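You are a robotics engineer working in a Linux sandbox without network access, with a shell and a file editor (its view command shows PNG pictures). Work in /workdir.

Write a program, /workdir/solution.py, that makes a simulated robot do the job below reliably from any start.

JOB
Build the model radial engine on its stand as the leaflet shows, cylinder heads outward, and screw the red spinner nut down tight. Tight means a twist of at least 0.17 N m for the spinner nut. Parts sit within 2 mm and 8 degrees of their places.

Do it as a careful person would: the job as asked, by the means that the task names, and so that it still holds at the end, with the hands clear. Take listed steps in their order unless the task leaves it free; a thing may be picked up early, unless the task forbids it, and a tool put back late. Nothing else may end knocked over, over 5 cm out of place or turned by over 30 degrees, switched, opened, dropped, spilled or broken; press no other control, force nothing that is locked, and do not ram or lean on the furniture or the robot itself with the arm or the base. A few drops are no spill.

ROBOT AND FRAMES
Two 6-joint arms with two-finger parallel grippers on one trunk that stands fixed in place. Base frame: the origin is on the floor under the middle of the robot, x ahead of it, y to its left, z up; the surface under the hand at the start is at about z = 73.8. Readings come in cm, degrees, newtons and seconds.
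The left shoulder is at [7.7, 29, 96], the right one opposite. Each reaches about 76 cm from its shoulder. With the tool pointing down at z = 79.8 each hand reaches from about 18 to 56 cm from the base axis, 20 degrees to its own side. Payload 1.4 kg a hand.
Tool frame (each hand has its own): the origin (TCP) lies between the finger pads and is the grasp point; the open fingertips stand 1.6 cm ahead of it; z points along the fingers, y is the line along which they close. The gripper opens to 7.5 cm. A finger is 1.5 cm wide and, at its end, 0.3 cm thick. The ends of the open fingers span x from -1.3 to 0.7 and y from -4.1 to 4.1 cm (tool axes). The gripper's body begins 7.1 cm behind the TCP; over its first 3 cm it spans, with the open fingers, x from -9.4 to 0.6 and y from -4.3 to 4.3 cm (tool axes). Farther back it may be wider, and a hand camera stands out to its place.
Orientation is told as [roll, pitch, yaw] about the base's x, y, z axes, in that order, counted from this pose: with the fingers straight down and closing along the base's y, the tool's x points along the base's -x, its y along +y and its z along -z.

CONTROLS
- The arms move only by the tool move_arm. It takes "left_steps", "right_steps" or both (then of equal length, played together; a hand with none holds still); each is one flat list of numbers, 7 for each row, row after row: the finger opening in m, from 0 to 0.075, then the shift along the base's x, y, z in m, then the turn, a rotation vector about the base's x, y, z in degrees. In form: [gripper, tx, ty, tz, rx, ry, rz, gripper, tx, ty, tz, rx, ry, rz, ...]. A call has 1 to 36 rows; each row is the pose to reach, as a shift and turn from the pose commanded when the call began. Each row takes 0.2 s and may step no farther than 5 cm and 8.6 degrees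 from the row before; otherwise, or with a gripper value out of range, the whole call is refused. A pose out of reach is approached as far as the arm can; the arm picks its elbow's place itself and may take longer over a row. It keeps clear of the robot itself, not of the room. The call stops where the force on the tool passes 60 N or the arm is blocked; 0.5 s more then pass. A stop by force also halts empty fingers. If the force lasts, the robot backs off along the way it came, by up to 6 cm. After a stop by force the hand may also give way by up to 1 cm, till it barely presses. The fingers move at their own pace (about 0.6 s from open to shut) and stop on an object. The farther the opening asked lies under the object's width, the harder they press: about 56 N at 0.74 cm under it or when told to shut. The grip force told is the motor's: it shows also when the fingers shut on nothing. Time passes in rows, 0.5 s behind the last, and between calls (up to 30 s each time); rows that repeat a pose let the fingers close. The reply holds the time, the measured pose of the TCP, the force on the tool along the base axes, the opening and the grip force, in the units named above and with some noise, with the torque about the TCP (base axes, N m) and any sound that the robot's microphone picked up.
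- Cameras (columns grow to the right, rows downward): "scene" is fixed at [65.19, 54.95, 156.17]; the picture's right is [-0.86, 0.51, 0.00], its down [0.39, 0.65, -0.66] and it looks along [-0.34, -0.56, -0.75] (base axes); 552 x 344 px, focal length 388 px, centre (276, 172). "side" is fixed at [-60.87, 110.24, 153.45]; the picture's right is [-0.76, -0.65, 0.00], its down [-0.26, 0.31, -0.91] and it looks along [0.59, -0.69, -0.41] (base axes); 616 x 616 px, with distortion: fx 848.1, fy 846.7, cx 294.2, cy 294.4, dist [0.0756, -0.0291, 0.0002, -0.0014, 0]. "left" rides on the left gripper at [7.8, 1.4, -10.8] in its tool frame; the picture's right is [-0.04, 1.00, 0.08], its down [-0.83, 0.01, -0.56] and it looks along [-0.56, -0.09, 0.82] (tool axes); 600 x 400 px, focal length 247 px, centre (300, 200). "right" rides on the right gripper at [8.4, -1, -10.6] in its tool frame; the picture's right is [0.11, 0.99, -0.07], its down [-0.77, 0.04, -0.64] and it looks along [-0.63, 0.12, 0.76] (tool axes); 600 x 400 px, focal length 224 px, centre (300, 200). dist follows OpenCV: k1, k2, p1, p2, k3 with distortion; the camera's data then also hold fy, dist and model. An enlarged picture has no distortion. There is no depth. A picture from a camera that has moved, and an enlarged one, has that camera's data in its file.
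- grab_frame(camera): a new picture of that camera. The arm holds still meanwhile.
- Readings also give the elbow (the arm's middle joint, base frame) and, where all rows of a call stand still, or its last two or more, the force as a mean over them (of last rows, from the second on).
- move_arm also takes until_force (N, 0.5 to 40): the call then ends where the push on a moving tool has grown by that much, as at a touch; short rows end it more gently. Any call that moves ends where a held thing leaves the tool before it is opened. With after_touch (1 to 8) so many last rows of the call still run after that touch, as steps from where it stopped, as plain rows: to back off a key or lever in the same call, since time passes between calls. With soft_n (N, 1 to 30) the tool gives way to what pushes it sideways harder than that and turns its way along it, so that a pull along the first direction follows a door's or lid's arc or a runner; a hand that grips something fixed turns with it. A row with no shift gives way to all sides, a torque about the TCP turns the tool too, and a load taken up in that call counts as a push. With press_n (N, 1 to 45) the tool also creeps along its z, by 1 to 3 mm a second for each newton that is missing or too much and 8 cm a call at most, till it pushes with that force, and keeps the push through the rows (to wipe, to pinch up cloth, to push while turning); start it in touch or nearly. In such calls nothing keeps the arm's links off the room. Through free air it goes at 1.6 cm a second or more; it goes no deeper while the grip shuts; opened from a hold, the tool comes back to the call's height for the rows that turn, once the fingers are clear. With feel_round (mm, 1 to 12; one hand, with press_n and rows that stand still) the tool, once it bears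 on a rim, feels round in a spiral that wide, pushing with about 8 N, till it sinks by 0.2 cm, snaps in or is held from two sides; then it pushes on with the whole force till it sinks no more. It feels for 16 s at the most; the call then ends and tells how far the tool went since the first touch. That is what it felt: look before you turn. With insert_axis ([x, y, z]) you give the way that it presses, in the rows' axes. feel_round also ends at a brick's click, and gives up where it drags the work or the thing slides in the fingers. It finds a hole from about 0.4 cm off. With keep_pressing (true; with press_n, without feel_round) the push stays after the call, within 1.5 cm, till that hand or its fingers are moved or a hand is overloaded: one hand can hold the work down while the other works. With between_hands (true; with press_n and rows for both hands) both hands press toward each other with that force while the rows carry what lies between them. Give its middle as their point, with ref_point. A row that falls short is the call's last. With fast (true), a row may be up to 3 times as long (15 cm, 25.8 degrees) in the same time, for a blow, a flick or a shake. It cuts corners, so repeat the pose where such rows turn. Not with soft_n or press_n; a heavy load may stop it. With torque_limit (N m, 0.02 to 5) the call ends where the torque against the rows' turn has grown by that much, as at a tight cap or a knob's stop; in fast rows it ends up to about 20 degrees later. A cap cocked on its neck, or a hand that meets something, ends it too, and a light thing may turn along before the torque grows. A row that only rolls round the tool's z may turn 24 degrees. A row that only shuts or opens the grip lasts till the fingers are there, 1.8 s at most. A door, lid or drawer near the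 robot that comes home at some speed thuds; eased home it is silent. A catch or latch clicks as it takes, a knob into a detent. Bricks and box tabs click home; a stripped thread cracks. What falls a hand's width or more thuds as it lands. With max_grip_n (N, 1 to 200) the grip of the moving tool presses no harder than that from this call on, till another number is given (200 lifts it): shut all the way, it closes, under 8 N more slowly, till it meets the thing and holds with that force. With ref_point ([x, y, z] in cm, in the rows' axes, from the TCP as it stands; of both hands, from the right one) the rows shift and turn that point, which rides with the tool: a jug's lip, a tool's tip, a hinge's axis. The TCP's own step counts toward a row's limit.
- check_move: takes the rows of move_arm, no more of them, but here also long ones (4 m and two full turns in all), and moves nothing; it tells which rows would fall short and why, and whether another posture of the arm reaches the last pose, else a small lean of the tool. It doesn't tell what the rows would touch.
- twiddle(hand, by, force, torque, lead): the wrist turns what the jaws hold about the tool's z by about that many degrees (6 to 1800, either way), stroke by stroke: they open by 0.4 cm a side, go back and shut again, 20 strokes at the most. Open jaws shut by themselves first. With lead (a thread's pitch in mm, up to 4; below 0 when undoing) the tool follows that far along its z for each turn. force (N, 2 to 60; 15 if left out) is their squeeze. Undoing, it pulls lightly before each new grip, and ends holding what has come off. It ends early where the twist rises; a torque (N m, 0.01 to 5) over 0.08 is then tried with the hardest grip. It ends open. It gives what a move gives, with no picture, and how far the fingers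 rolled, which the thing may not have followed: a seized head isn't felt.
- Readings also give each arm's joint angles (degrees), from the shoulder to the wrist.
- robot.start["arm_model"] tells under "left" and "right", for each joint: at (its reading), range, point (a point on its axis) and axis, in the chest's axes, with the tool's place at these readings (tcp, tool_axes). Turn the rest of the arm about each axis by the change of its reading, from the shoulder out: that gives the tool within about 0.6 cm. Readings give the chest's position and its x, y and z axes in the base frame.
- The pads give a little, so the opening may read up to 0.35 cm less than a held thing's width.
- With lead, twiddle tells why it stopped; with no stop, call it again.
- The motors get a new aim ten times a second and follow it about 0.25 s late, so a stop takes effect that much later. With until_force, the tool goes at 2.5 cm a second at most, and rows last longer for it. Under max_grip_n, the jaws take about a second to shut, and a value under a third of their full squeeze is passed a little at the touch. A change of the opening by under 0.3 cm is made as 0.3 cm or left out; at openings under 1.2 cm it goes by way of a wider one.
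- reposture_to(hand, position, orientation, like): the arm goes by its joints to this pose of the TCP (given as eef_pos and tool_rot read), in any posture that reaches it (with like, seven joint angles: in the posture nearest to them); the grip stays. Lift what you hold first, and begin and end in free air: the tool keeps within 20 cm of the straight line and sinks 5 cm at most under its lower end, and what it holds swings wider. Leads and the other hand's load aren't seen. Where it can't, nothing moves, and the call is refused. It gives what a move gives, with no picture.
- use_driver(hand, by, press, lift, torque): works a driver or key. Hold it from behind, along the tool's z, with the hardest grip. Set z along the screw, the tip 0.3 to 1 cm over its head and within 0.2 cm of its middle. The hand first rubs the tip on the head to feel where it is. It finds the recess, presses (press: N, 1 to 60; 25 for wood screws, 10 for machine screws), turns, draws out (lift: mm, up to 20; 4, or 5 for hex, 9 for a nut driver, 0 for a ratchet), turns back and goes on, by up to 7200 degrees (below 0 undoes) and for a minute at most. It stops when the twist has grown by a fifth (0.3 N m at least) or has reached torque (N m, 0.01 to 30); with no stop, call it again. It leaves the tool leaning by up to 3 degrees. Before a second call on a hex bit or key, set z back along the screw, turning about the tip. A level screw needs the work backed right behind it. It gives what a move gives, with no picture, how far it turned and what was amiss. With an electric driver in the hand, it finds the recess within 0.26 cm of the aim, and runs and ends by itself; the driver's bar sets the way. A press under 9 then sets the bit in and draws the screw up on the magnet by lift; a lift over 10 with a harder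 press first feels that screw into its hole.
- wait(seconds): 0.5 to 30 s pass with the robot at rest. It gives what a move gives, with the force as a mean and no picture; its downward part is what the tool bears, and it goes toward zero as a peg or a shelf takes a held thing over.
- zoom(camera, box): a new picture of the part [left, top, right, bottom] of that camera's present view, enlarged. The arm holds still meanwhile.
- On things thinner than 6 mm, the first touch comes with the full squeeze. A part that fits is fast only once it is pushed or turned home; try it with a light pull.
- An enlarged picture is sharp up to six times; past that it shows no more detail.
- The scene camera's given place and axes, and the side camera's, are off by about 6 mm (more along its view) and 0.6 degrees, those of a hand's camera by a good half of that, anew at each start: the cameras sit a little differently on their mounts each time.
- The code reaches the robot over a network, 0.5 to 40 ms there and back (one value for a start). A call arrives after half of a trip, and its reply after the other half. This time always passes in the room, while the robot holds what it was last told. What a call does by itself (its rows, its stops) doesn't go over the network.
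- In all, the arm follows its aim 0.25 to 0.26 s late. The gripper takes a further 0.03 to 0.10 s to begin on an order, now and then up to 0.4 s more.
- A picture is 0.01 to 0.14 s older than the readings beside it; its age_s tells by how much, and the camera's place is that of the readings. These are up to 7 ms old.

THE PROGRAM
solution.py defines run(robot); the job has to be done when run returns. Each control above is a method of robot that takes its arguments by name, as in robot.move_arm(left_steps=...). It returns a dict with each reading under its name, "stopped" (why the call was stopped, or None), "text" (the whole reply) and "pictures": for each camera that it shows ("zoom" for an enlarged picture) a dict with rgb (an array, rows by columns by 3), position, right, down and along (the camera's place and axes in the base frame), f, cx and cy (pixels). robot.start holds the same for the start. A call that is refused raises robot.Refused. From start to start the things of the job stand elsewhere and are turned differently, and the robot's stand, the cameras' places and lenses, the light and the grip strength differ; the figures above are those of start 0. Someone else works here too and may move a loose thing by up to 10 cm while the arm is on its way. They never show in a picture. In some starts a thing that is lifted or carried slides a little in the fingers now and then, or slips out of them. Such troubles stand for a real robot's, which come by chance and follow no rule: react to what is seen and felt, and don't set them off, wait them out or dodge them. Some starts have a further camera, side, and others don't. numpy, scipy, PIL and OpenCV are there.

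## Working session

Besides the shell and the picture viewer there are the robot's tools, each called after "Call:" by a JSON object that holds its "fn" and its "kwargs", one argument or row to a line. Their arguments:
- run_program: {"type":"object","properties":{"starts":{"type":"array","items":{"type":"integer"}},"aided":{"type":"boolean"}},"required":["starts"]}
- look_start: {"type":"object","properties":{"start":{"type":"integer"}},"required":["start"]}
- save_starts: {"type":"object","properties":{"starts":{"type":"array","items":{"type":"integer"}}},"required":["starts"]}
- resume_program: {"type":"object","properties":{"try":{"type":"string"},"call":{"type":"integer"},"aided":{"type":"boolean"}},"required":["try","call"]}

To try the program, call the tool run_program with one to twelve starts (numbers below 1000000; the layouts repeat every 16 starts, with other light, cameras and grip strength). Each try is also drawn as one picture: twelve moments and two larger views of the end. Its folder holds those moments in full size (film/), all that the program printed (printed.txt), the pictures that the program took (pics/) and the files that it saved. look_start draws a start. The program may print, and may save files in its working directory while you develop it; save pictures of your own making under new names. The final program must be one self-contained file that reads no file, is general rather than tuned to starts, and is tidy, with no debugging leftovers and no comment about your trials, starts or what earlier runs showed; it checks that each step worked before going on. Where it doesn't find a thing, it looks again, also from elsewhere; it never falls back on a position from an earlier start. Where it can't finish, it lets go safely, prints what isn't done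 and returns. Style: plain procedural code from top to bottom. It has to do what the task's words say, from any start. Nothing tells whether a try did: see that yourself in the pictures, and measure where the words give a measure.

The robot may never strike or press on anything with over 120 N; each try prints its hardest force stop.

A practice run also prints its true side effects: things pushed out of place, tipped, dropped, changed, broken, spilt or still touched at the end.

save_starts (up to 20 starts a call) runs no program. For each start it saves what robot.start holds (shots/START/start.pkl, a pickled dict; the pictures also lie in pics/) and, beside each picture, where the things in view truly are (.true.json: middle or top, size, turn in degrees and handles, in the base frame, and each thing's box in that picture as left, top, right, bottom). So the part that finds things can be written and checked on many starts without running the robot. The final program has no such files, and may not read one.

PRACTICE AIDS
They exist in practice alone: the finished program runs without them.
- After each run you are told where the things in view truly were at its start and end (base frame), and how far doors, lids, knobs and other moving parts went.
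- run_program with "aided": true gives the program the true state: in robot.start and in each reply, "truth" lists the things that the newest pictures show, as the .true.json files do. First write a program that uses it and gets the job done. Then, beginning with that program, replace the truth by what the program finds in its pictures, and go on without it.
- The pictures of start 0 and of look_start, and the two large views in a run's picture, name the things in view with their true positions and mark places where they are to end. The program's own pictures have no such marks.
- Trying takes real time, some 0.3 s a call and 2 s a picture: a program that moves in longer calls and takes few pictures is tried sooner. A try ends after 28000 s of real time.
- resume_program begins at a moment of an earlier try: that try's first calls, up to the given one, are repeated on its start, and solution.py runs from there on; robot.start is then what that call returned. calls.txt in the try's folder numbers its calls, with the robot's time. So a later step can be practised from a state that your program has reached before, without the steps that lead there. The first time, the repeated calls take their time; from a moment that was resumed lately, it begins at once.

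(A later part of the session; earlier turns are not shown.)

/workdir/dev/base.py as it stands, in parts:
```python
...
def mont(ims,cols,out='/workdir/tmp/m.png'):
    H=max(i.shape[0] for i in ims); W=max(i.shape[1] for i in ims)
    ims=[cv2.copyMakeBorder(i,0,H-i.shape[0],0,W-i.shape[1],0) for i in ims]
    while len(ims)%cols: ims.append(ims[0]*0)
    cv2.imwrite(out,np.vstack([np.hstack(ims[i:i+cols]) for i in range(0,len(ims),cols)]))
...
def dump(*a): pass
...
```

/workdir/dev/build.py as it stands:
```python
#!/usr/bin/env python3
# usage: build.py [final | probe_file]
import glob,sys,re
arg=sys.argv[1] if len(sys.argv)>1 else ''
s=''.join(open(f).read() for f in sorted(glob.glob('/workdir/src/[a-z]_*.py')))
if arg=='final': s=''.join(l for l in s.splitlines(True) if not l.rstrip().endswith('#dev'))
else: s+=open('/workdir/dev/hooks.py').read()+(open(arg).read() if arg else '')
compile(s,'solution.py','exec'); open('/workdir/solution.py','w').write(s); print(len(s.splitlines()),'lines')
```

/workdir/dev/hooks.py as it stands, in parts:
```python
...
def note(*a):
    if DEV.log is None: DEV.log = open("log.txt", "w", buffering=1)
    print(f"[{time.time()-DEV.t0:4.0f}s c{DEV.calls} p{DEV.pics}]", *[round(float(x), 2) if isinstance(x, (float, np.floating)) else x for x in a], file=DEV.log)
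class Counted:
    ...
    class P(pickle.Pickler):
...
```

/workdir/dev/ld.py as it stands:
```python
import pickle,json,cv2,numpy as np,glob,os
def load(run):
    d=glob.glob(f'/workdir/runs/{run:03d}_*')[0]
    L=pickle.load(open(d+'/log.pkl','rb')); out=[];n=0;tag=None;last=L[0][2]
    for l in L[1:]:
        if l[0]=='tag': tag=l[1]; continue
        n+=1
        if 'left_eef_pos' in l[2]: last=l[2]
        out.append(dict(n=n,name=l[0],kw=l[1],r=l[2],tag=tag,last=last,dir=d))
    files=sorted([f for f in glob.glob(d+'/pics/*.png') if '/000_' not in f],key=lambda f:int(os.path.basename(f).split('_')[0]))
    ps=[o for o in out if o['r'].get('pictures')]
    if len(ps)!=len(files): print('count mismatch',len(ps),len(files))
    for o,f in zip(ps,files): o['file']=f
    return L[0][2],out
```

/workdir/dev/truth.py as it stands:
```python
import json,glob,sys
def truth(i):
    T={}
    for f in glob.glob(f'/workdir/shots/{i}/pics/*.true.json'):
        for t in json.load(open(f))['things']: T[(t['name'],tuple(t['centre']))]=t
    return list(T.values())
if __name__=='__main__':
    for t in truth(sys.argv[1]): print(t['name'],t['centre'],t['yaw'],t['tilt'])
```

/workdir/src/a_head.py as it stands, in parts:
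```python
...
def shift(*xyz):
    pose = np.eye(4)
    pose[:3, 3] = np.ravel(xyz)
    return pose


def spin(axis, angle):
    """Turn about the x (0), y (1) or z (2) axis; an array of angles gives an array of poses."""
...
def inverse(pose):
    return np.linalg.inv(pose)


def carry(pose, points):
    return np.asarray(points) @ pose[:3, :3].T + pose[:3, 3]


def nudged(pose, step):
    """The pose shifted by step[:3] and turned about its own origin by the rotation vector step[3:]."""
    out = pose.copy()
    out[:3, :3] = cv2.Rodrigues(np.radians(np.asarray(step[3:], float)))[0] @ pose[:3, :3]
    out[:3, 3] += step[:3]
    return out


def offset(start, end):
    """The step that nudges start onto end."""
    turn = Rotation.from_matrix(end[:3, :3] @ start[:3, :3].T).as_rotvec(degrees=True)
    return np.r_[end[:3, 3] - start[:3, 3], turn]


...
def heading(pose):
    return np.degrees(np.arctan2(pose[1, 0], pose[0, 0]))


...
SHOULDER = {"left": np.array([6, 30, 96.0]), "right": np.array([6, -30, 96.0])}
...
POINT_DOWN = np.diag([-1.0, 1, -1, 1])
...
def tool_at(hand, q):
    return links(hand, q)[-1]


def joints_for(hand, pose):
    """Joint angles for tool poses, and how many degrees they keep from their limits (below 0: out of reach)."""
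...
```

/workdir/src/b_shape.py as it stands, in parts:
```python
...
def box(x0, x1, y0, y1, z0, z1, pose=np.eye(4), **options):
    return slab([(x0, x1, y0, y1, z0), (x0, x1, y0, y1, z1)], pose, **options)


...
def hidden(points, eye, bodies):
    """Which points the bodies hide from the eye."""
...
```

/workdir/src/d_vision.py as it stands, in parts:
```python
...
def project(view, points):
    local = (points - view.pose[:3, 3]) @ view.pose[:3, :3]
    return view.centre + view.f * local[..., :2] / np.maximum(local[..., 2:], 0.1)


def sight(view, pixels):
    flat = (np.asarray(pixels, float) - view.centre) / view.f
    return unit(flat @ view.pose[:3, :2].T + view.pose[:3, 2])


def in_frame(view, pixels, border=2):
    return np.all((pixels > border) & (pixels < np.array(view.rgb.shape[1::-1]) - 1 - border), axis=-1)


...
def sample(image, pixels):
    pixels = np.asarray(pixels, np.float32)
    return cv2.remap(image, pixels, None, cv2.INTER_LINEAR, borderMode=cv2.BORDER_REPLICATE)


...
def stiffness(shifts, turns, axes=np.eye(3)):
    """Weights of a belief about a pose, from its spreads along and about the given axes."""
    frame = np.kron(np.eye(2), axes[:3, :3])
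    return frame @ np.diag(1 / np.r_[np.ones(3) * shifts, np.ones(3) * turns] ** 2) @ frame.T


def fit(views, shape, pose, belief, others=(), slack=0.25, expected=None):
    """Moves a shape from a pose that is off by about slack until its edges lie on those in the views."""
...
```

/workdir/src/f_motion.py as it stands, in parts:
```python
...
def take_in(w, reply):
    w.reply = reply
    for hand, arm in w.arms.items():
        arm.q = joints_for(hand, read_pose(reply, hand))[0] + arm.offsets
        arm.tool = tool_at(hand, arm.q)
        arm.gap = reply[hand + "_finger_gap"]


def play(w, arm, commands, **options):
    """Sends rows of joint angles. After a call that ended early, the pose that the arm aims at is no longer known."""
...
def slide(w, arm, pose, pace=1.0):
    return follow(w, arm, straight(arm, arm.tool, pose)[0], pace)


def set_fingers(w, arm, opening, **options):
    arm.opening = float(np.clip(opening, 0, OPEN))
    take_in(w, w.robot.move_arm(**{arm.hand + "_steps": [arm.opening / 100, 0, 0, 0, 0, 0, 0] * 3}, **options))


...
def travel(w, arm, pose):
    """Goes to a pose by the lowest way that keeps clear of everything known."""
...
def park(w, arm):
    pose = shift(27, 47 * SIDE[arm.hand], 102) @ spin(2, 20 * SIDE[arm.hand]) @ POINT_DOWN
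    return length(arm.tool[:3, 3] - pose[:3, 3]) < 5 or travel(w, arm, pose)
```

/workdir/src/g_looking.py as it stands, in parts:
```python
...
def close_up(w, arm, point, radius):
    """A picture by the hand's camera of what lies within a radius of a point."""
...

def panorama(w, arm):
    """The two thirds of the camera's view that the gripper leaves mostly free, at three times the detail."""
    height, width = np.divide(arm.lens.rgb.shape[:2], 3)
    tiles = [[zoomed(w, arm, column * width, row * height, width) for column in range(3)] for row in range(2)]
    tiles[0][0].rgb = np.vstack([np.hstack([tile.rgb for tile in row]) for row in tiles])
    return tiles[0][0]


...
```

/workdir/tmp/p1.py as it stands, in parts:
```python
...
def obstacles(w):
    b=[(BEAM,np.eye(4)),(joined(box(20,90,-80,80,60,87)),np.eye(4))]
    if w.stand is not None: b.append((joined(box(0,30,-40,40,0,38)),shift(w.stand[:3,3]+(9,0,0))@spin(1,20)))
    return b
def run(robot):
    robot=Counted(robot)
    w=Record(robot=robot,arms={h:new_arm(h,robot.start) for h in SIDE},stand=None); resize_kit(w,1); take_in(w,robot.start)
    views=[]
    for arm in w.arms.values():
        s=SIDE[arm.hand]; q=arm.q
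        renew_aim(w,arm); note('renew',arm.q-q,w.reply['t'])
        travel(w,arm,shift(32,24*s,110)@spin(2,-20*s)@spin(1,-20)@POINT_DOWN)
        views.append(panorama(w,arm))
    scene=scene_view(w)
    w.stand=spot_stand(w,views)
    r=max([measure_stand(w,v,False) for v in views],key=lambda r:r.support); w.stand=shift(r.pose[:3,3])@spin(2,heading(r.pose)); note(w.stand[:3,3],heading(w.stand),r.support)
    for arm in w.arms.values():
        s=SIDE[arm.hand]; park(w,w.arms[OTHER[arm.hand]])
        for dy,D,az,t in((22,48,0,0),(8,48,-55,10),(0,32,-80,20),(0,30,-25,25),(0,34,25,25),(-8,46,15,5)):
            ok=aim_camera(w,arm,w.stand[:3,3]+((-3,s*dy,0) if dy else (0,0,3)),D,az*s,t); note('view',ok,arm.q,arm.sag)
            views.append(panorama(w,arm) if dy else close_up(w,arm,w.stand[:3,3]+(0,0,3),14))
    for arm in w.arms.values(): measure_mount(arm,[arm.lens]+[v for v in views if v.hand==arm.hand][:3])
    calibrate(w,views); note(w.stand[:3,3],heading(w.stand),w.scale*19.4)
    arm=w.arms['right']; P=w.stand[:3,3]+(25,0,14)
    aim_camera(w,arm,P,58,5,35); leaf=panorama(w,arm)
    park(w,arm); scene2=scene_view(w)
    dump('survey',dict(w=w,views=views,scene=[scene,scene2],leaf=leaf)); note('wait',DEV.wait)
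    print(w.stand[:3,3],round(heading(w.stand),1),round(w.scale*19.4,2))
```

View /workdir/tmp/m.png

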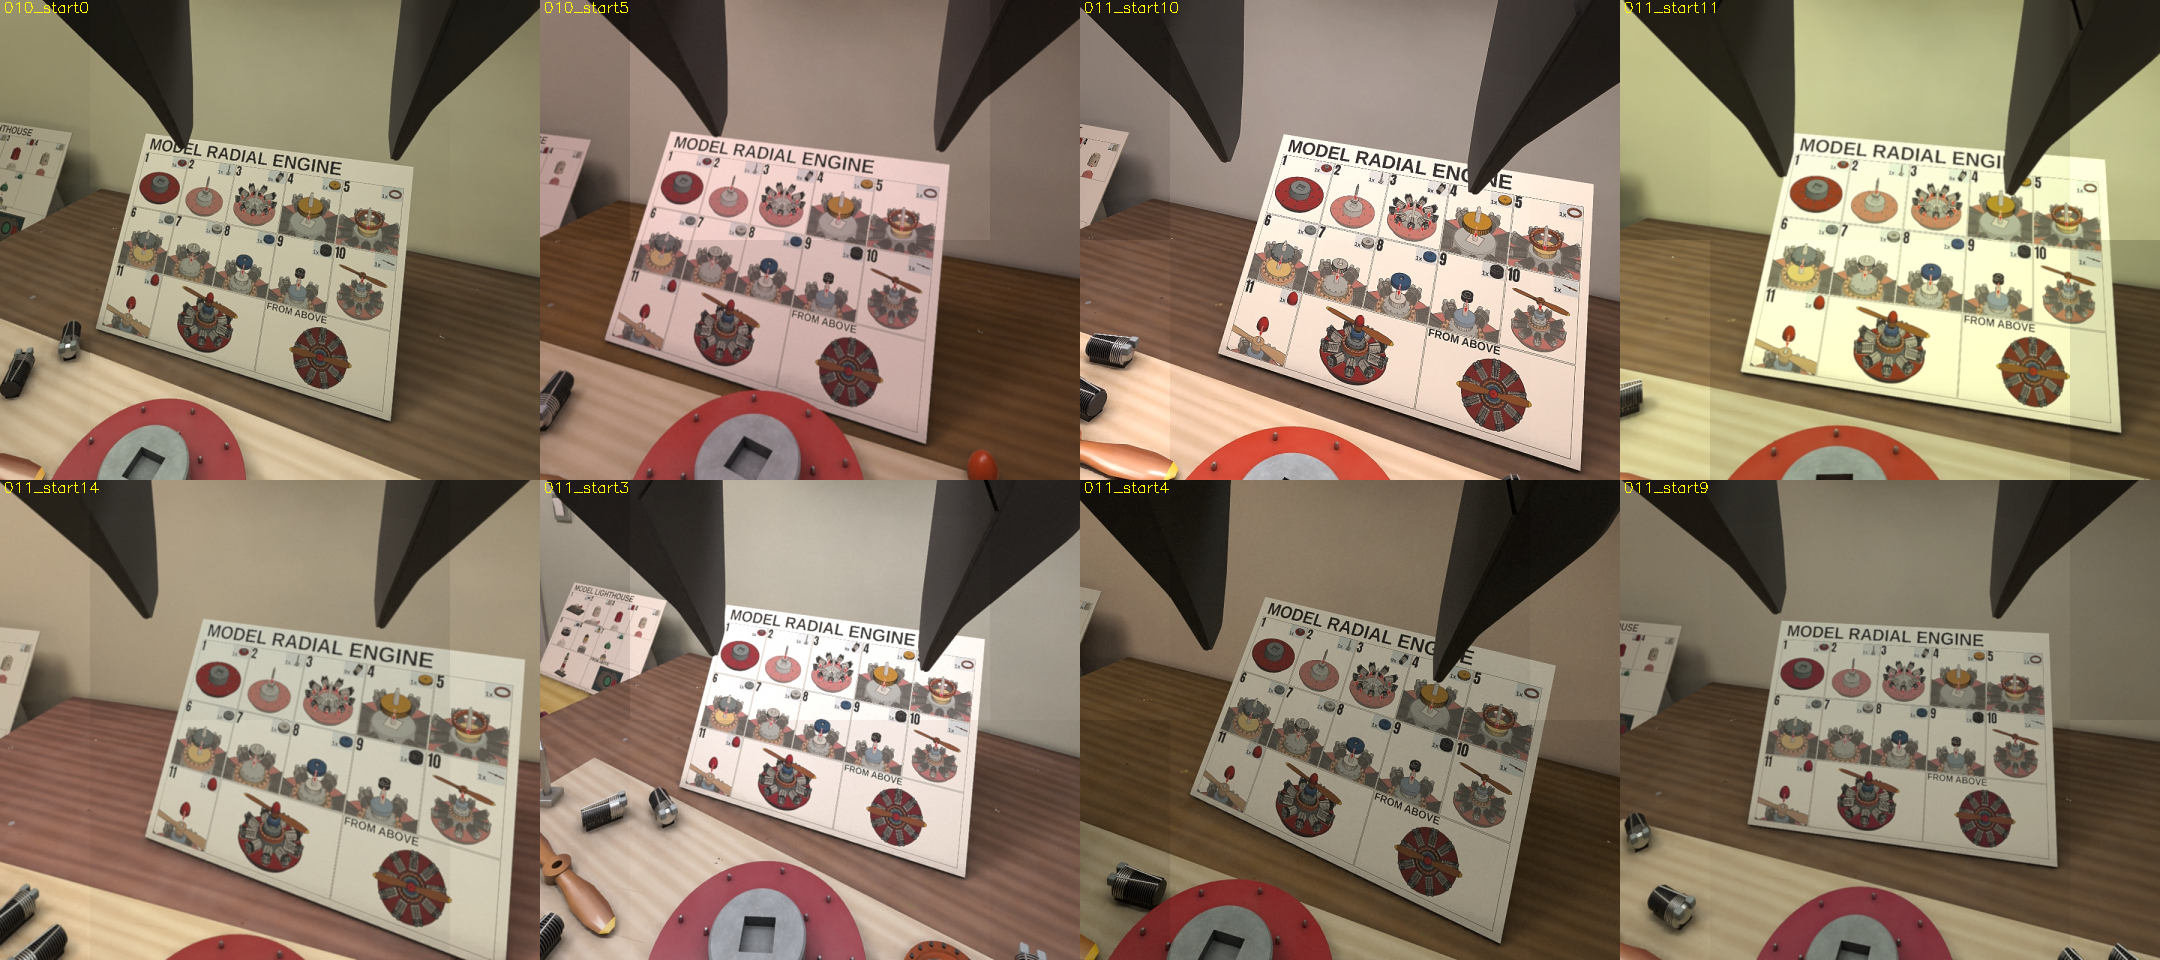

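View /workdir/tmp/m2.png

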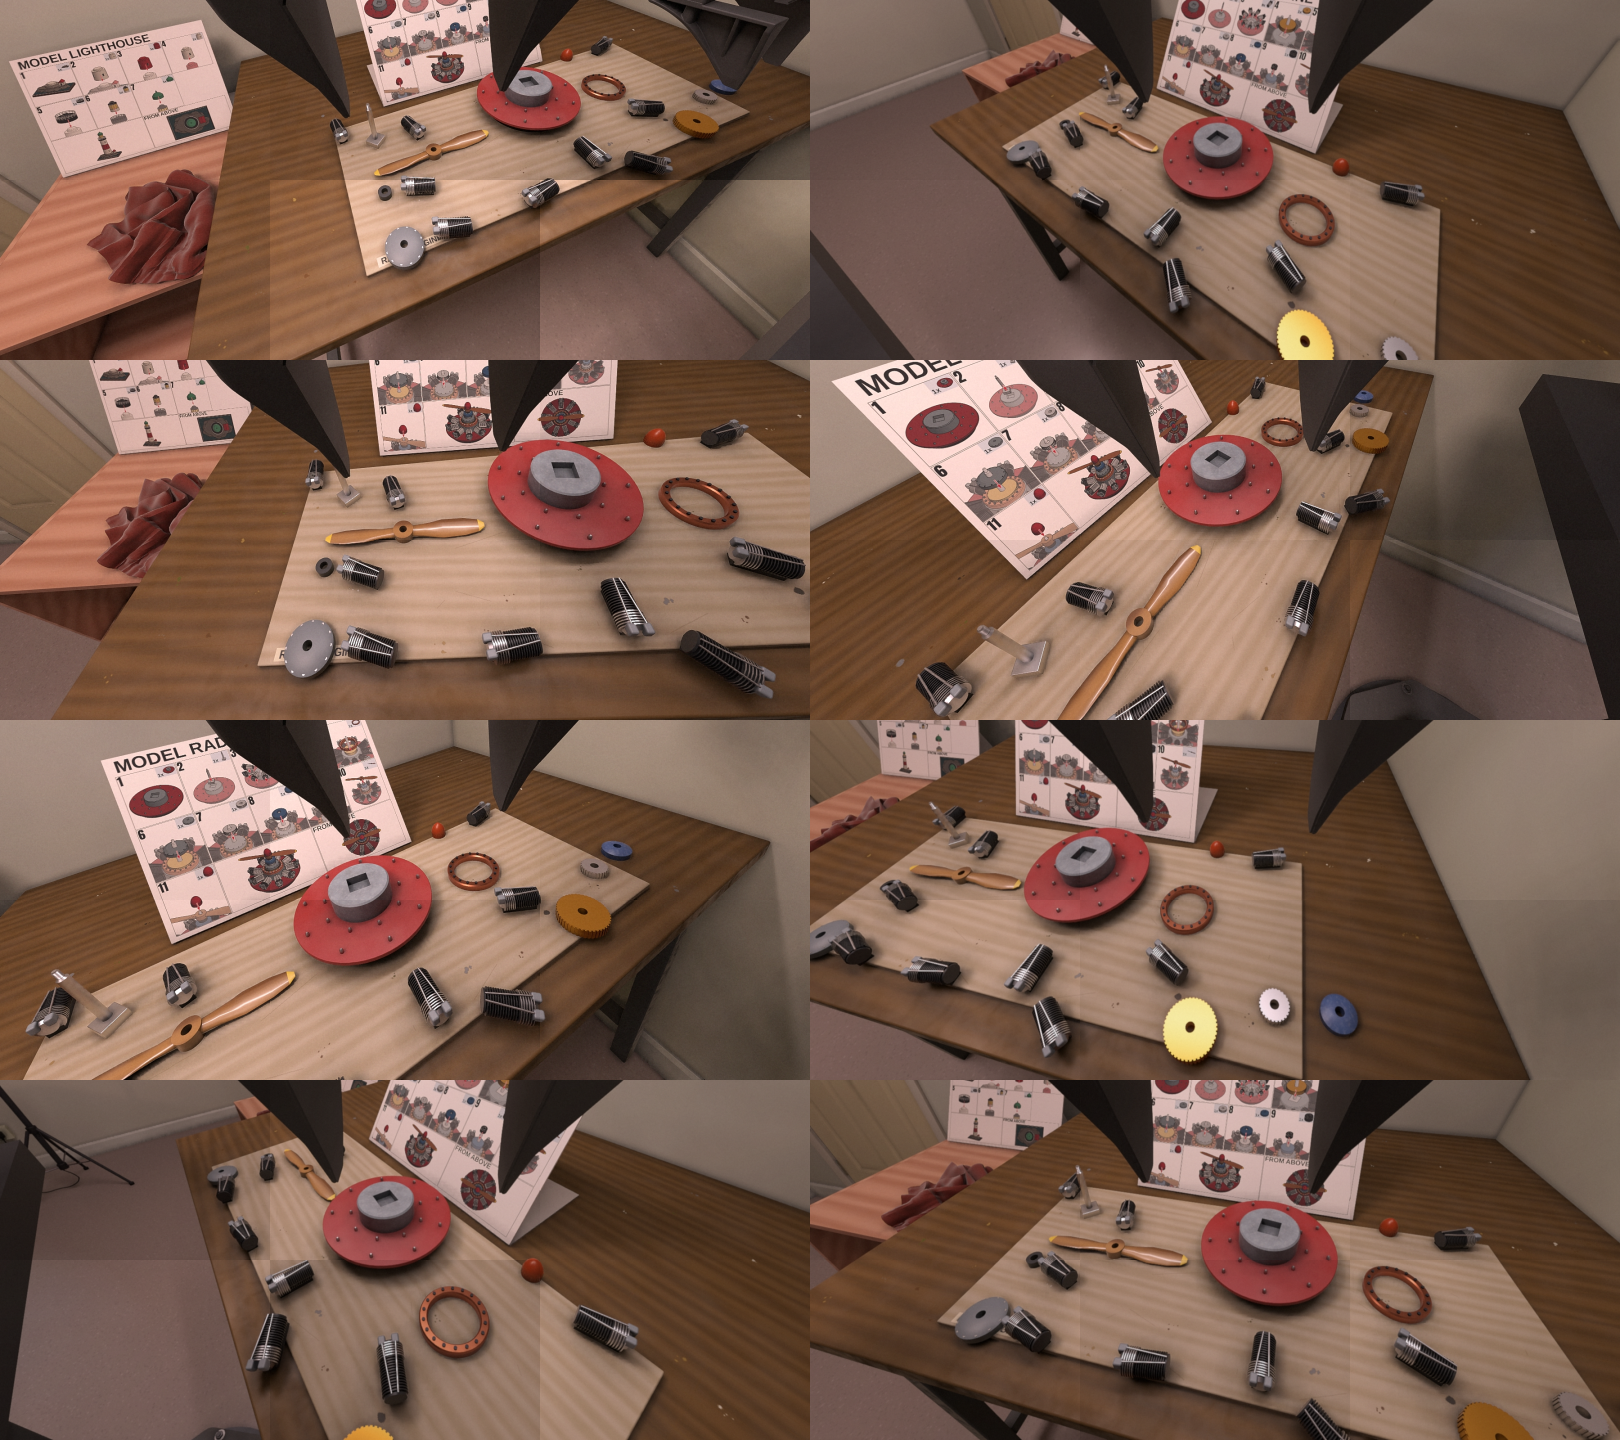

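```bash
cd /workdir && python - <<'E'
s=open('/workdir/src/g_looking.py').read()
s=s.replace('''    tiles[0][0].rgb = np.vstack([np.hstack([tile.rgb for tile in row]) for row in tiles])
''','''    columns = [stitched([tile.rgb for tile in column]).swapaxes(0, 1) for column in zip(*tiles)]
    tiles[0][0].rgb = np.ascontiguousarray(stitched(columns).swapaxes(0, 1))
''').replace('''def panorama(w, arm):''','''def stitched(images):
    """Images joined from top to bottom, with their exposures levelled at the seams."""
    gains = np.cumprod([1] + [(one[-2:].mean() + 1) / (two[:2].mean() + 1) for one, two in zip(images, images[1:])])
    return np.vstack([cv2.convertScaleAbs(image, alpha=gain / gains.max()) for image, gain in zip(images, gains)])


def panorama(w, arm):''')
open('/workdir/src/g_looking.py','w').write(s)
E
cat >> dev/base.py <<'E'
def survey(i):
    d=pickle.load(open(glob.glob(f'/workdir/runs/01[01]_start{i}/survey.pkl')[0],'rb'))
    for v in d['views']+[d['leaf']]:
        if v.rgb.shape[0]>400: v.rgb=np.ascontiguousarray(stitched([stitched(np.vsplit(c,2)).swapaxes(0,1) for c in np.hsplit(v.rgb,3)]).swapaxes(0,1))
    d['pan']=[v for v in d['views'] if v.rgb.shape[0]>400]; return d
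SV=[0,3,4,5,9,10,11,14]
E
cat > tmp/t3.py <<'E'
exec(open('/workdir/dev/base.py').read())
d=survey(10); v=d['leaf']; z=d['w'].stand[2,3]-1
px=np.array([(1283,135),(1593,184),(1581,470),(1218,353)],float); px=np.c_[1799-((px[:,0]-1080)/.6+450),799-px[:,1]/.6]
f=lambda p:(project(v,carry(shift(p[0],p[1],z+.4)@spin(2,p[2])@spin(1,p[3]),[(0,p[4],p[5]),(0,-p[4],p[5]),(0,-p[4],0),(0,p[4],0)]))-px).ravel()
r=least_squares(f,[65,0,0,30,18,27]); print(r.x,r.fun)
ims=[]
for i in SV:
    d=survey(i); S=d['w'].stand[:3,3]; k=6
    X,Y=np.meshgrid(np.arange(32,-32,-1/k),np.arange(55,-55,-1/k),indexing='ij'); P=np.dstack([X,Y,0*X])+S; L=[]
    for v in d['pan']:
        p=project(v,P); im=sample(v.rgb,p).astype('f'); ok=in_frame(v,p)&~hidden(P.reshape(-1,3),v.pose[:3,3],v.own).reshape(X.shape); im*=150/np.median(im[ok&(np.hypot(X,Y/2)<14)],0); im[~ok]=np.nan; L.append(im)
    ims.append(np.nan_to_num(np.nanmedian(L,0)).clip(0,255).astype('uint8')[:,:,::-1])
mont(ims,3)
E
rm -f tmp/m.png; python tmp/t3.py 2>&1 | grep -v -i nan
```

```text
[67.763 -7.993 -6.812 30.076 21.396 30.438] [-0.234  0.288 -0.187 -0.293  0.123  0.216  0.236 -0.216]
```

View /workdir/tmp/m.png

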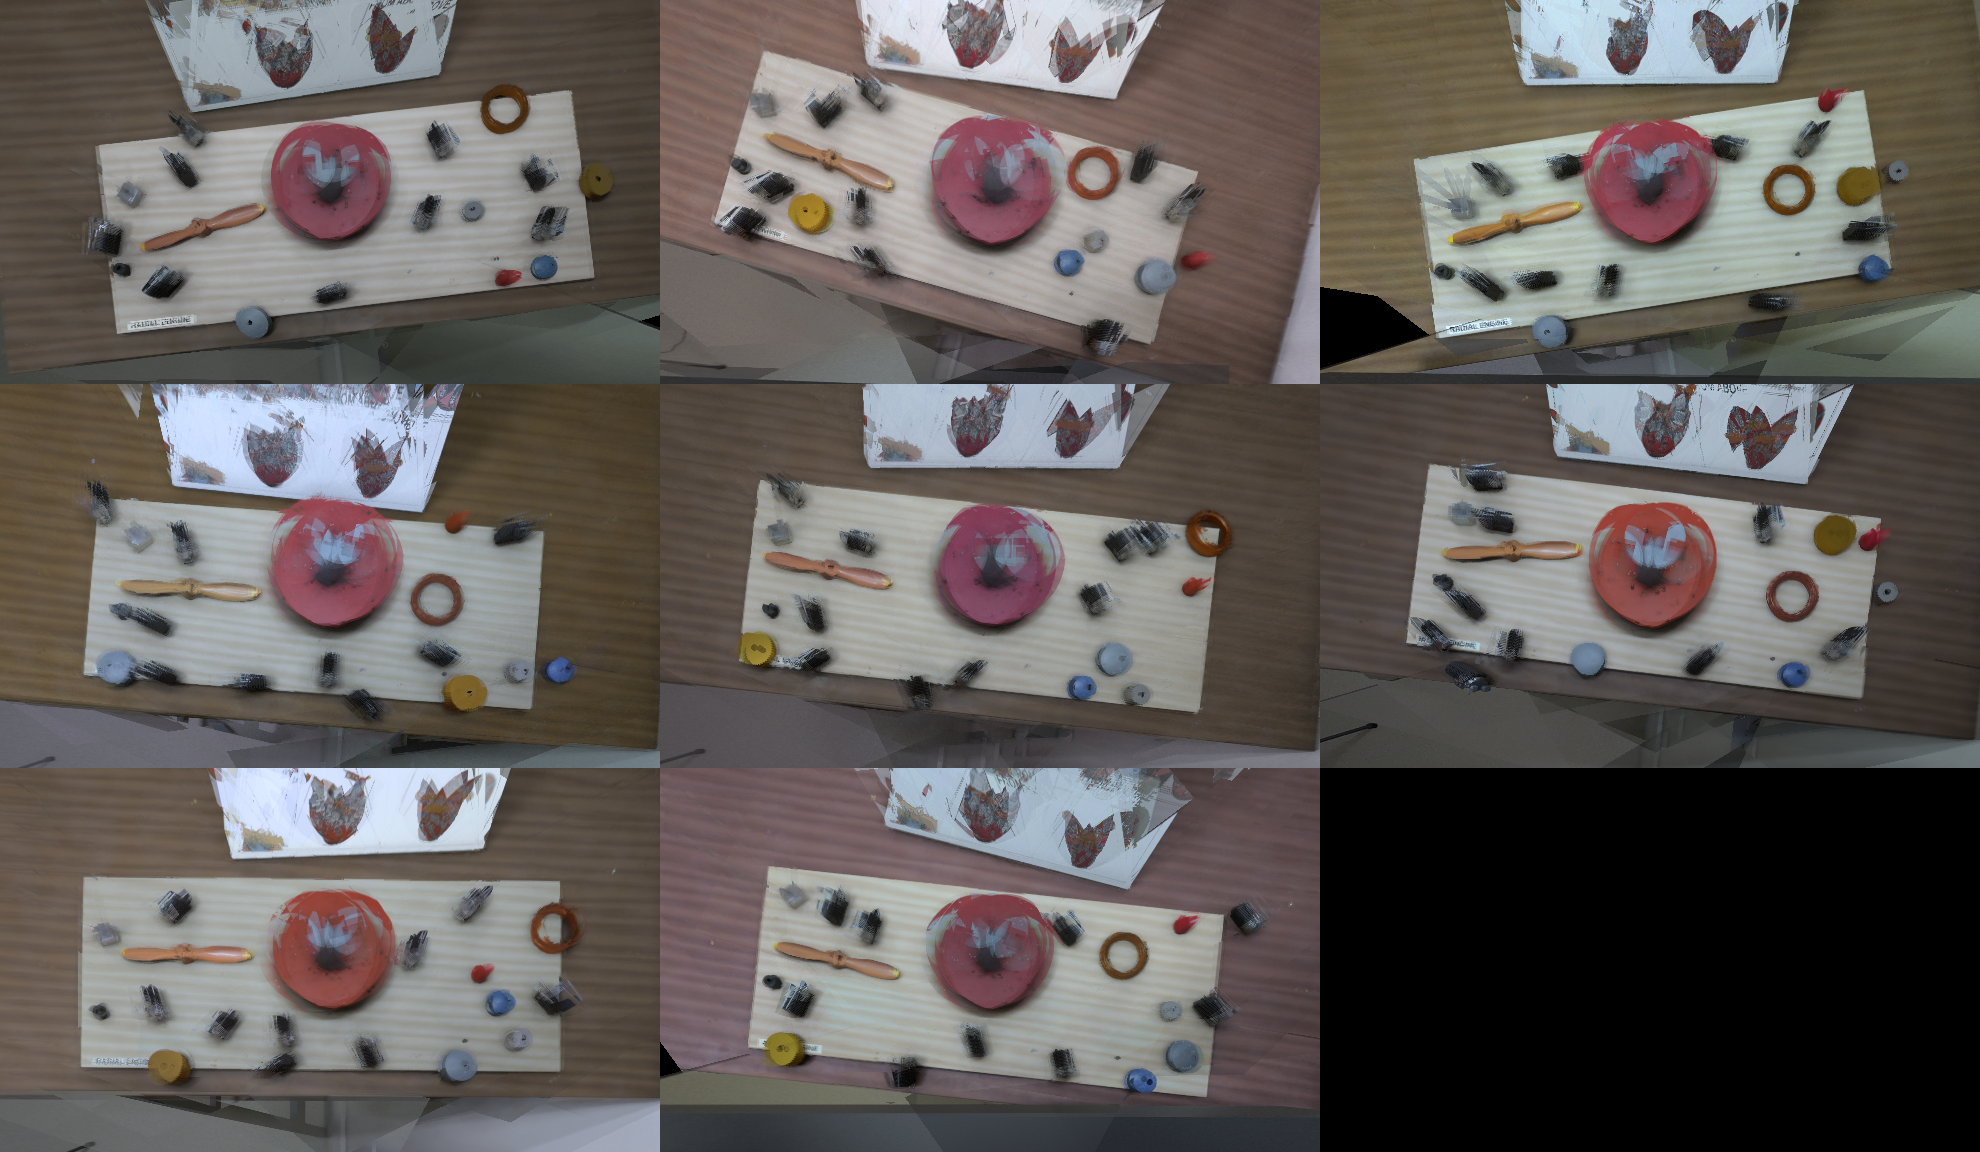

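```bash
cd /workdir && cat > tmp/t4.py <<'E'
exec(open('/workdir/dev/base.py').read())
if not os.path.exists('tmp/sight.pkl'):
  D={}
  for i in SV:
    d=survey(i); w=d['w']; t=[t for t in truth(i) if 'stand' in t['name']][0]; L=[]; prev={}
    T=w.stand@spin(2,40*round((t['yaw']-heading(w.stand))/40))
    for v in d['views']:
        r=fit([v],w.stand_shape,T,stiffness(1,2),slack=.2)
        way=np.tanh((v.readings-prev.get(v.hand,v.readings))/.5); prev[v.hand]=v.readings
        L.append((v.hand,v.readings,way,w.arms[v.hand].mount,inverse(v.pose)@r.pose,r.weights))
    print(i,np.array([offset(T,v.pose@l[4]) for v,l in zip(d['views'],L)]).std(0))
    D[i]=(L,shift(np.array(t['centre'])-(0,0,3*w.scale))@spin(2,t['yaw']))
  pickle.dump(D,open('tmp/sight.pkl','wb'))
D=pickle.load(open('tmp/sight.pkl','rb'))
G=dict(off=[1,1,1,2,2,2],rot=[.25]*3,tr=[.1]*3,back=[.15]*6,flex=[.5]*3,gain=[.3]*6,base=[.3,.3,.3,.2,.2])
def res(u,L,T,sp,raw=False):
    x=np.zeros(len(sp)); x[sp>0]=u*sp[sp>0]; S=nudged(T,np.r_[x[:3],0,0,x[3]]); out=[]
    for h,q,way,M,seen,W in L[2:]:
        y=x[5:].reshape(2,-1)[int(h=='right')]
        a=np.radians(np.cumsum([q[1],q[2]-13.76,q[3]+13.76])); s=np.sin(a); m=np.array([s[0]+.8*s[1]+.3*s[2],s[1]+.35*s[2],s[2]])
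        dq=y[:6]+y[12:18]*way+np.r_[0,y[18:21]*m,0,0]+y[21:27]*np.radians(q-[30,25,70,70,90,0])
        B=shift(SHOULDER[h])@nudged(np.eye(4),np.r_[y[27:32],0])@shift(-SHOULDER[h])
        out.append(offset(S,B@tool_at(h,q+dq)@nudged(np.eye(4),np.r_[y[9:12],y[6:9]])@M@shift(seen[:3,3]*x[4])@seen))
    return (np.array(out),x) if raw else np.r_[(np.array(out)/[.08,.08,.08,.15,.15,.15]).ravel(),u]
for use in (['off','rot'],['off','rot','tr'],['off','rot','back'],['off','rot','flex'],['off','rot','gain'],['off','rot','base'],['off','rot','back','flex']):
  sp=np.r_[.1,.1,.1,.4,.01,np.tile(np.concatenate([np.array(v)*(k in use) for k,v in G.items()]),2)]; E=[];X=[]
  for i in SV:
    r=least_squares(res,np.zeros((sp>0).sum()),args=(*D[i],sp),max_nfev=4); e,x=res(r.x,*D[i],sp,True); E.append(e); X+=list(x[sp>0][5:].reshape(2,-1))
  print(use,np.vstack(E).std(0),np.round([e[:,:3].std() for e in E],2)); print('   mean',np.mean(X,0).round(2),'\n   sd  ',np.std(X,0).round(2))
E
python tmp/t4.py
```

```text
0 [0.096 0.238 0.152 0.309 0.153 0.2  ]
3 [0.167 0.145 0.147 0.244 0.174 0.164]
4 [0.071 0.178 0.117 0.349 0.119 0.142]
5 [0.097 0.136 0.108 0.21  0.121 0.124]
9 [0.154 0.094 0.137 0.196 0.192 0.098]
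10 [0.068 0.163 0.108 0.25  0.103 0.119]
11 [0.118 0.259 0.167 0.267 0.207 0.229]
14 [0.074 0.167 0.123 0.272 0.14  0.107]
['off', 'rot'] [0.116 0.186 0.137 0.291 0.188 0.154] [0.17 0.24 0.12 0.11 0.1  0.1  0.18 0.11]
   mean [-0.31  0.43 -0.55  0.37 -0.21 -0.44  0.01 -0.03 -0.01] 
   sd   [0.83 0.72 0.88 2.   1.38 1.9  0.13 0.1  0.14]
['off', 'rot', 'tr'] [0.102 0.154 0.129 0.285 0.182 0.149] [0.14 0.2  0.09 0.1  0.09 0.08 0.17 0.1 ]
   mean [-0.36  0.44 -0.56  0.38 -0.22 -0.55  0.01 -0.05 -0.01  0.07 -0.01 -0.12] 
   sd   [0.79 0.67 0.79 1.92 1.37 1.92 0.15 0.1  0.06 0.12 0.08 0.06]
['off', 'rot', 'back'] [0.087 0.128 0.114 0.233 0.164 0.118] [0.14 0.19 0.09 0.06 0.05 0.06 0.12 0.09]
   mean [-0.15  0.43 -0.49  0.38 -0.12 -0.38 -0.01 -0.08 -0.02 -0.13 -0.05  0.03  0.01 -0.13 -0.04] 
   sd   [0.79 0.78 0.94 2.02 1.35 1.9  0.17 0.11 0.11 0.08 0.08 0.08 0.07 0.07 0.03]
['off', 'rot', 'flex'] [0.107 0.164 0.09  0.239 0.162 0.159] [0.15 0.2  0.1  0.08 0.07 0.08 0.17 0.08]
   mean [-0.22 -0.49 -0.56  0.36 -0.14 -0.4   0.01  0.06 -0.02  0.51  0.07  0.55] 
   sd   [0.84 1.   0.78 2.04 1.4  1.9  0.12 0.12 0.11 0.33 0.24 0.3 ]
['off', 'rot', 'gain'] [0.093 0.142 0.098 0.251 0.153 0.143] [0.14 0.16 0.09 0.08 0.07 0.07 0.16 0.08]
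   mean [-0.22  0.18 -0.46  0.47 -0.14 -0.39  0.01  0.   -0.01 -0.14  0.27 -0.09 -0.31 -0.18 -0.05] 
   sd   [0.83 0.77 0.92 1.98 1.41 1.87 0.11 0.12 0.11 0.25 0.23 0.16 0.16 0.16 0.16]
['off', 'rot', 'base'] [0.082 0.125 0.07  0.179 0.145 0.141] [0.11 0.12 0.07 0.08 0.06 0.06 0.15 0.06]
   mean [-0.39  0.43 -0.04 -0.02 -0.42 -0.46  0.03  0.07 -0.01 -0.06  0.08  0.18  0.04 -0.39] 
   sd   [0.58 0.4  0.42 1.8  1.33 1.94 0.1  0.06 0.06 0.47 0.19 0.13 0.29 0.12]
['off', 'rot', 'back', 'flex'] [0.077 0.115 0.077 0.195 0.149 0.12 ] [0.13 0.16 0.07 0.05 0.04 0.05 0.1  0.06]
   mean [-0.1  -0.31 -0.49  0.38 -0.08 -0.35 -0.01 -0.02 -0.02 -0.13 -0.05  0.03  0.01 -0.11 -0.04  0.46 -0.    0.37] 
   sd   [0.8  0.96 0.78 2.03 1.38 1.9  0.14 0.1  0.09 0.07 0.06 0.04 0.04 0.06 0.03 0.32 0.23 0.24]
```

```bash
cd /workdir && python - <<'E'
s=open('tmp/p1.py').read()
s=s[:s.index("    arm=w.arms['right']; P=")].replace("box(20,90,-80,80,60,87)","box(20,90,-80,80,60,FLOOR[0])")+'''
    dump('survey',dict(w=w,views=views,scene=[scene]))
    views=None; FLOOR[0]=80
    arm=w.arms['right']; S=w.stand[:3,3]; az=np.degrees(np.arctan2(S[1]+30,S[0]-6)); L=[]
    w.stand=max([w.stand@spin(2,40*k) for k in range(9)],key=lambda T,v=close_up(w,arm,S+(0,0,6),5):fit([v],w.stand_shape,T,stiffness(.3,.3),slack=.1).support); note(heading(w.stand))
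    P=shift(S+(0,0,6*w.scale))@spin(2,az)@shift(-3,0,0)@spin(1,-25)@POINT_DOWN@shift(0,0,-1.6)
    def snap(tag,T):
        v=close_up(w,arm,S+(0,0,4),10); r=fit([v],w.stand_shape,w.stand,stiffness(.5,1),slack=.3)
        L.append(dict(tag=tag,target=T,q=arm.q,aim=joints_for('right',arm.aim)[0]+arm.offsets,true=w.stand@inverse(r.pose)@arm.tool,sup=r.support,F=w.reply['right_wrist_force'],M=w.reply['right_torque'],drag=arm.drag,way=arm.way,t=w.reply['t']))
    H=shift(0,0,3)@P; travel(w,arm,H); snap('hover',H); set_fingers(w,arm,0); snap('wait',H)
    rng=np.random.default_rng(0)
    for k in range(12):
        T=nudged(H,rng.normal(size=6)*[.3,.3,.5,.5,.5,1.])
        for j in range(3): slide(w,arm,T); snap('fine%d'%j,T)
        if k%4==0: take_in(w,robot.wait(seconds=5)); snap('wait',T)
    for z in (2,1,.5,.2): T=shift(0,0,z)@P; slide(w,arm,T); snap('down',T)
    for d in [(0,0,-.3),(0,0,-1),(0,0,-2),(0,0,-3),(0,0,-4),(.5,0,-4),(-.5,0,-4),(0,.5,-4),(0,-.5,-4),(0,0,-2),(0,0,-1),(0,0,1)]:
        T=shift(d)@P; play(w,arm,[joints_for('right',T)[0]]*3); snap('press',T)
    dump('fine',L); slide(w,arm,H); park(w,arm)
FLOOR=[87]
'''
open('tmp/p2.py','w').write(s)
E
echo "cv2.setNumThreads(1)" >> dev/hooks.py; python dev/build.py tmp/p2.py
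```

```text
880 lines
```

Call:
{"fn": "run_program", "kwargs": {
  "starts": [3,1],
  "aided": true
}}

```text
start 3: the program ran to its end; ended at 144 s after 190 calls; force stops 0; side effects: none; picture: runs/012_start3/film.png
truly, at the start (base frame, cm): engine stand middle [46.5, -21.2, 78.4], turned -167.0 degrees; model crankshaft middle [59.2, 16.5, 80.4], turned -167.0 degrees; finned cylinder middle [51.7, -45.8, 76.9], turned -12.0 degrees; finned cylinder middle [42.4, 0.1, 76.9], turned 178.0 degrees; finned cylinder middle [33.8, -2.7, 76.9], turned -139.0 degrees; finned cylinder middle [45.2, 14.2, 76.9], turned 119.0 degrees; finned cylinder middle [23.1, -39.6, 76.6], turned 175.0 degrees; finned cylinder middle [58.5, 5.9, 76.9], turned -42.0 degrees; finned cylinder middle [61.2, -1.3, 76.9], turned -128.0 degrees; finned cylinder middle [45.0, -52.3, 76.9], turned 139.0 degrees; finned cylinder middle [39.1, 18.3, 76.9], turned 138.0 degrees; ignition ring middle [50.0, -38.2, 75.9], turned 59.0 degrees; large brass gear middle [41.4, 8.0, 76.0], turned -160.0 degrees; gear cover middle [33.4, -48.6, 76.1], turned -125.0 degrees; small steel gear middle [38.9, -38.6, 75.9], turned 159.0 degrees; nose case middle [35.2, -34.4, 76.1], turned -107.0 degrees
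truly, at the end (base frame, cm): engine stand middle [46.5, -21.2, 78.4], turned -167.0 degrees; model crankshaft middle [59.2, 16.5, 80.4], turned -167.0 degrees; finned cylinder middle [51.7, -45.8, 76.9], turned -12.0 degrees; finned cylinder middle [42.4, 0.1, 76.9], turned 178.0 degrees; finned cylinder middle [33.8, -2.7, 76.9], turned -139.0 degrees; finned cylinder middle [45.2, 14.2, 76.9], turned 119.0 degrees; finned cylinder middle [23.1, -39.6, 76.6], turned 175.0 degrees; finned cylinder middle [58.5, 5.9, 76.9], turned -42.0 degrees; finned cylinder middle [61.2, -1.3, 76.9], turned -128.0 degrees; finned cylinder middle [45.0, -52.3, 76.9], turned 139.0 degrees; finned cylinder middle [39.1, 18.3, 76.9], turned 138.0 degrees; ignition ring middle [50.0, -38.2, 75.9], turned 59.0 degrees; large brass gear middle [41.4, 8.0, 76.0], turned -160.0 degrees; gear cover middle [33.4, -48.6, 76.1], turned -125.0 degrees; small steel gear middle [38.9, -38.6, 75.9], turned 159.0 degrees; nose case middle [35.2, -34.4, 76.1], turned -107.0 degrees

start 1: the program ran to its end; ended at 142 s after 190 calls; force stops 0; side effects: none; picture: runs/012_start1/film.png
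truly, at the start (base frame, cm): engine stand middle [41.8, -10.1, 78.3], turned -88.0 degrees; model crankshaft middle [49.9, 23.0, 80.3], turned 75.0 degrees; finned cylinder middle [33.5, -39.0, 76.7], turned -88.0 degrees; finned cylinder middle [26.6, -23.0, 76.7], turned -51.0 degrees; finned cylinder middle [29.8, 13.4, 76.7], turned -96.0 degrees; finned cylinder middle [35.3, 21.2, 76.7], turned -97.0 degrees; finned cylinder middle [27.1, -10.7, 76.7], turned -65.0 degrees; finned cylinder middle [52.5, 16.9, 76.7], turned 164.0 degrees; finned cylinder middle [53.9, 2.7, 76.7], turned 74.0 degrees; finned cylinder middle [45.9, -45.2, 76.7], turned -163.0 degrees; finned cylinder middle [24.8, 9.0, 76.3], turned -160.0 degrees; ignition ring middle [40.3, -27.5, 75.7], turned 142.0 degrees; large brass gear middle [24.0, -33.4, 75.8], turned 173.0 degrees; gear cover middle [24.8, 1.0, 75.6], turned -159.0 degrees; small steel gear middle [24.0, -39.3, 75.7], turned 69.0 degrees; nose case middle [37.4, -43.8, 75.9], turned -71.0 degrees
truly, at the end (base frame, cm): engine stand middle [41.9, -10.0, 78.3], turned -88.0 degrees; model crankshaft middle [49.9, 23.0, 80.3], turned 75.0 degrees; finned cylinder middle [33.6, -39.0, 76.7], turned -88.0 degrees; finned cylinder middle [26.6, -23.0, 76.7], turned -51.0 degrees; finned cylinder middle [29.8, 13.4, 76.7], turned -96.0 degrees; finned cylinder middle [35.3, 21.2, 76.7], turned -97.0 degrees; finned cylinder middle [27.1, -10.7, 76.7], turned -65.0 degrees; finned cylinder middle [52.5, 16.9, 76.7], turned 164.0 degrees; finned cylinder middle [53.9, 2.7, 76.7], turned 74.0 degrees; finned cylinder middle [45.9, -45.2, 76.7], turned -163.0 degrees; finned cylinder middle [24.8, 9.1, 76.3], turned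 -160.0 degrees; ignition ring middle [40.3, -27.5, 75.7], turned 142.0 degrees; large brass gear middle [24.0, -33.4, 75.8], turned 173.0 degrees; gear cover middle [24.9, 1.0, 75.6], turned -159.0 degrees; small steel gear middle [24.0, -39.3, 75.7], turned 69.0 degrees; nose case middle [37.4, -43.8, 75.9], turned -71.0 degrees
```

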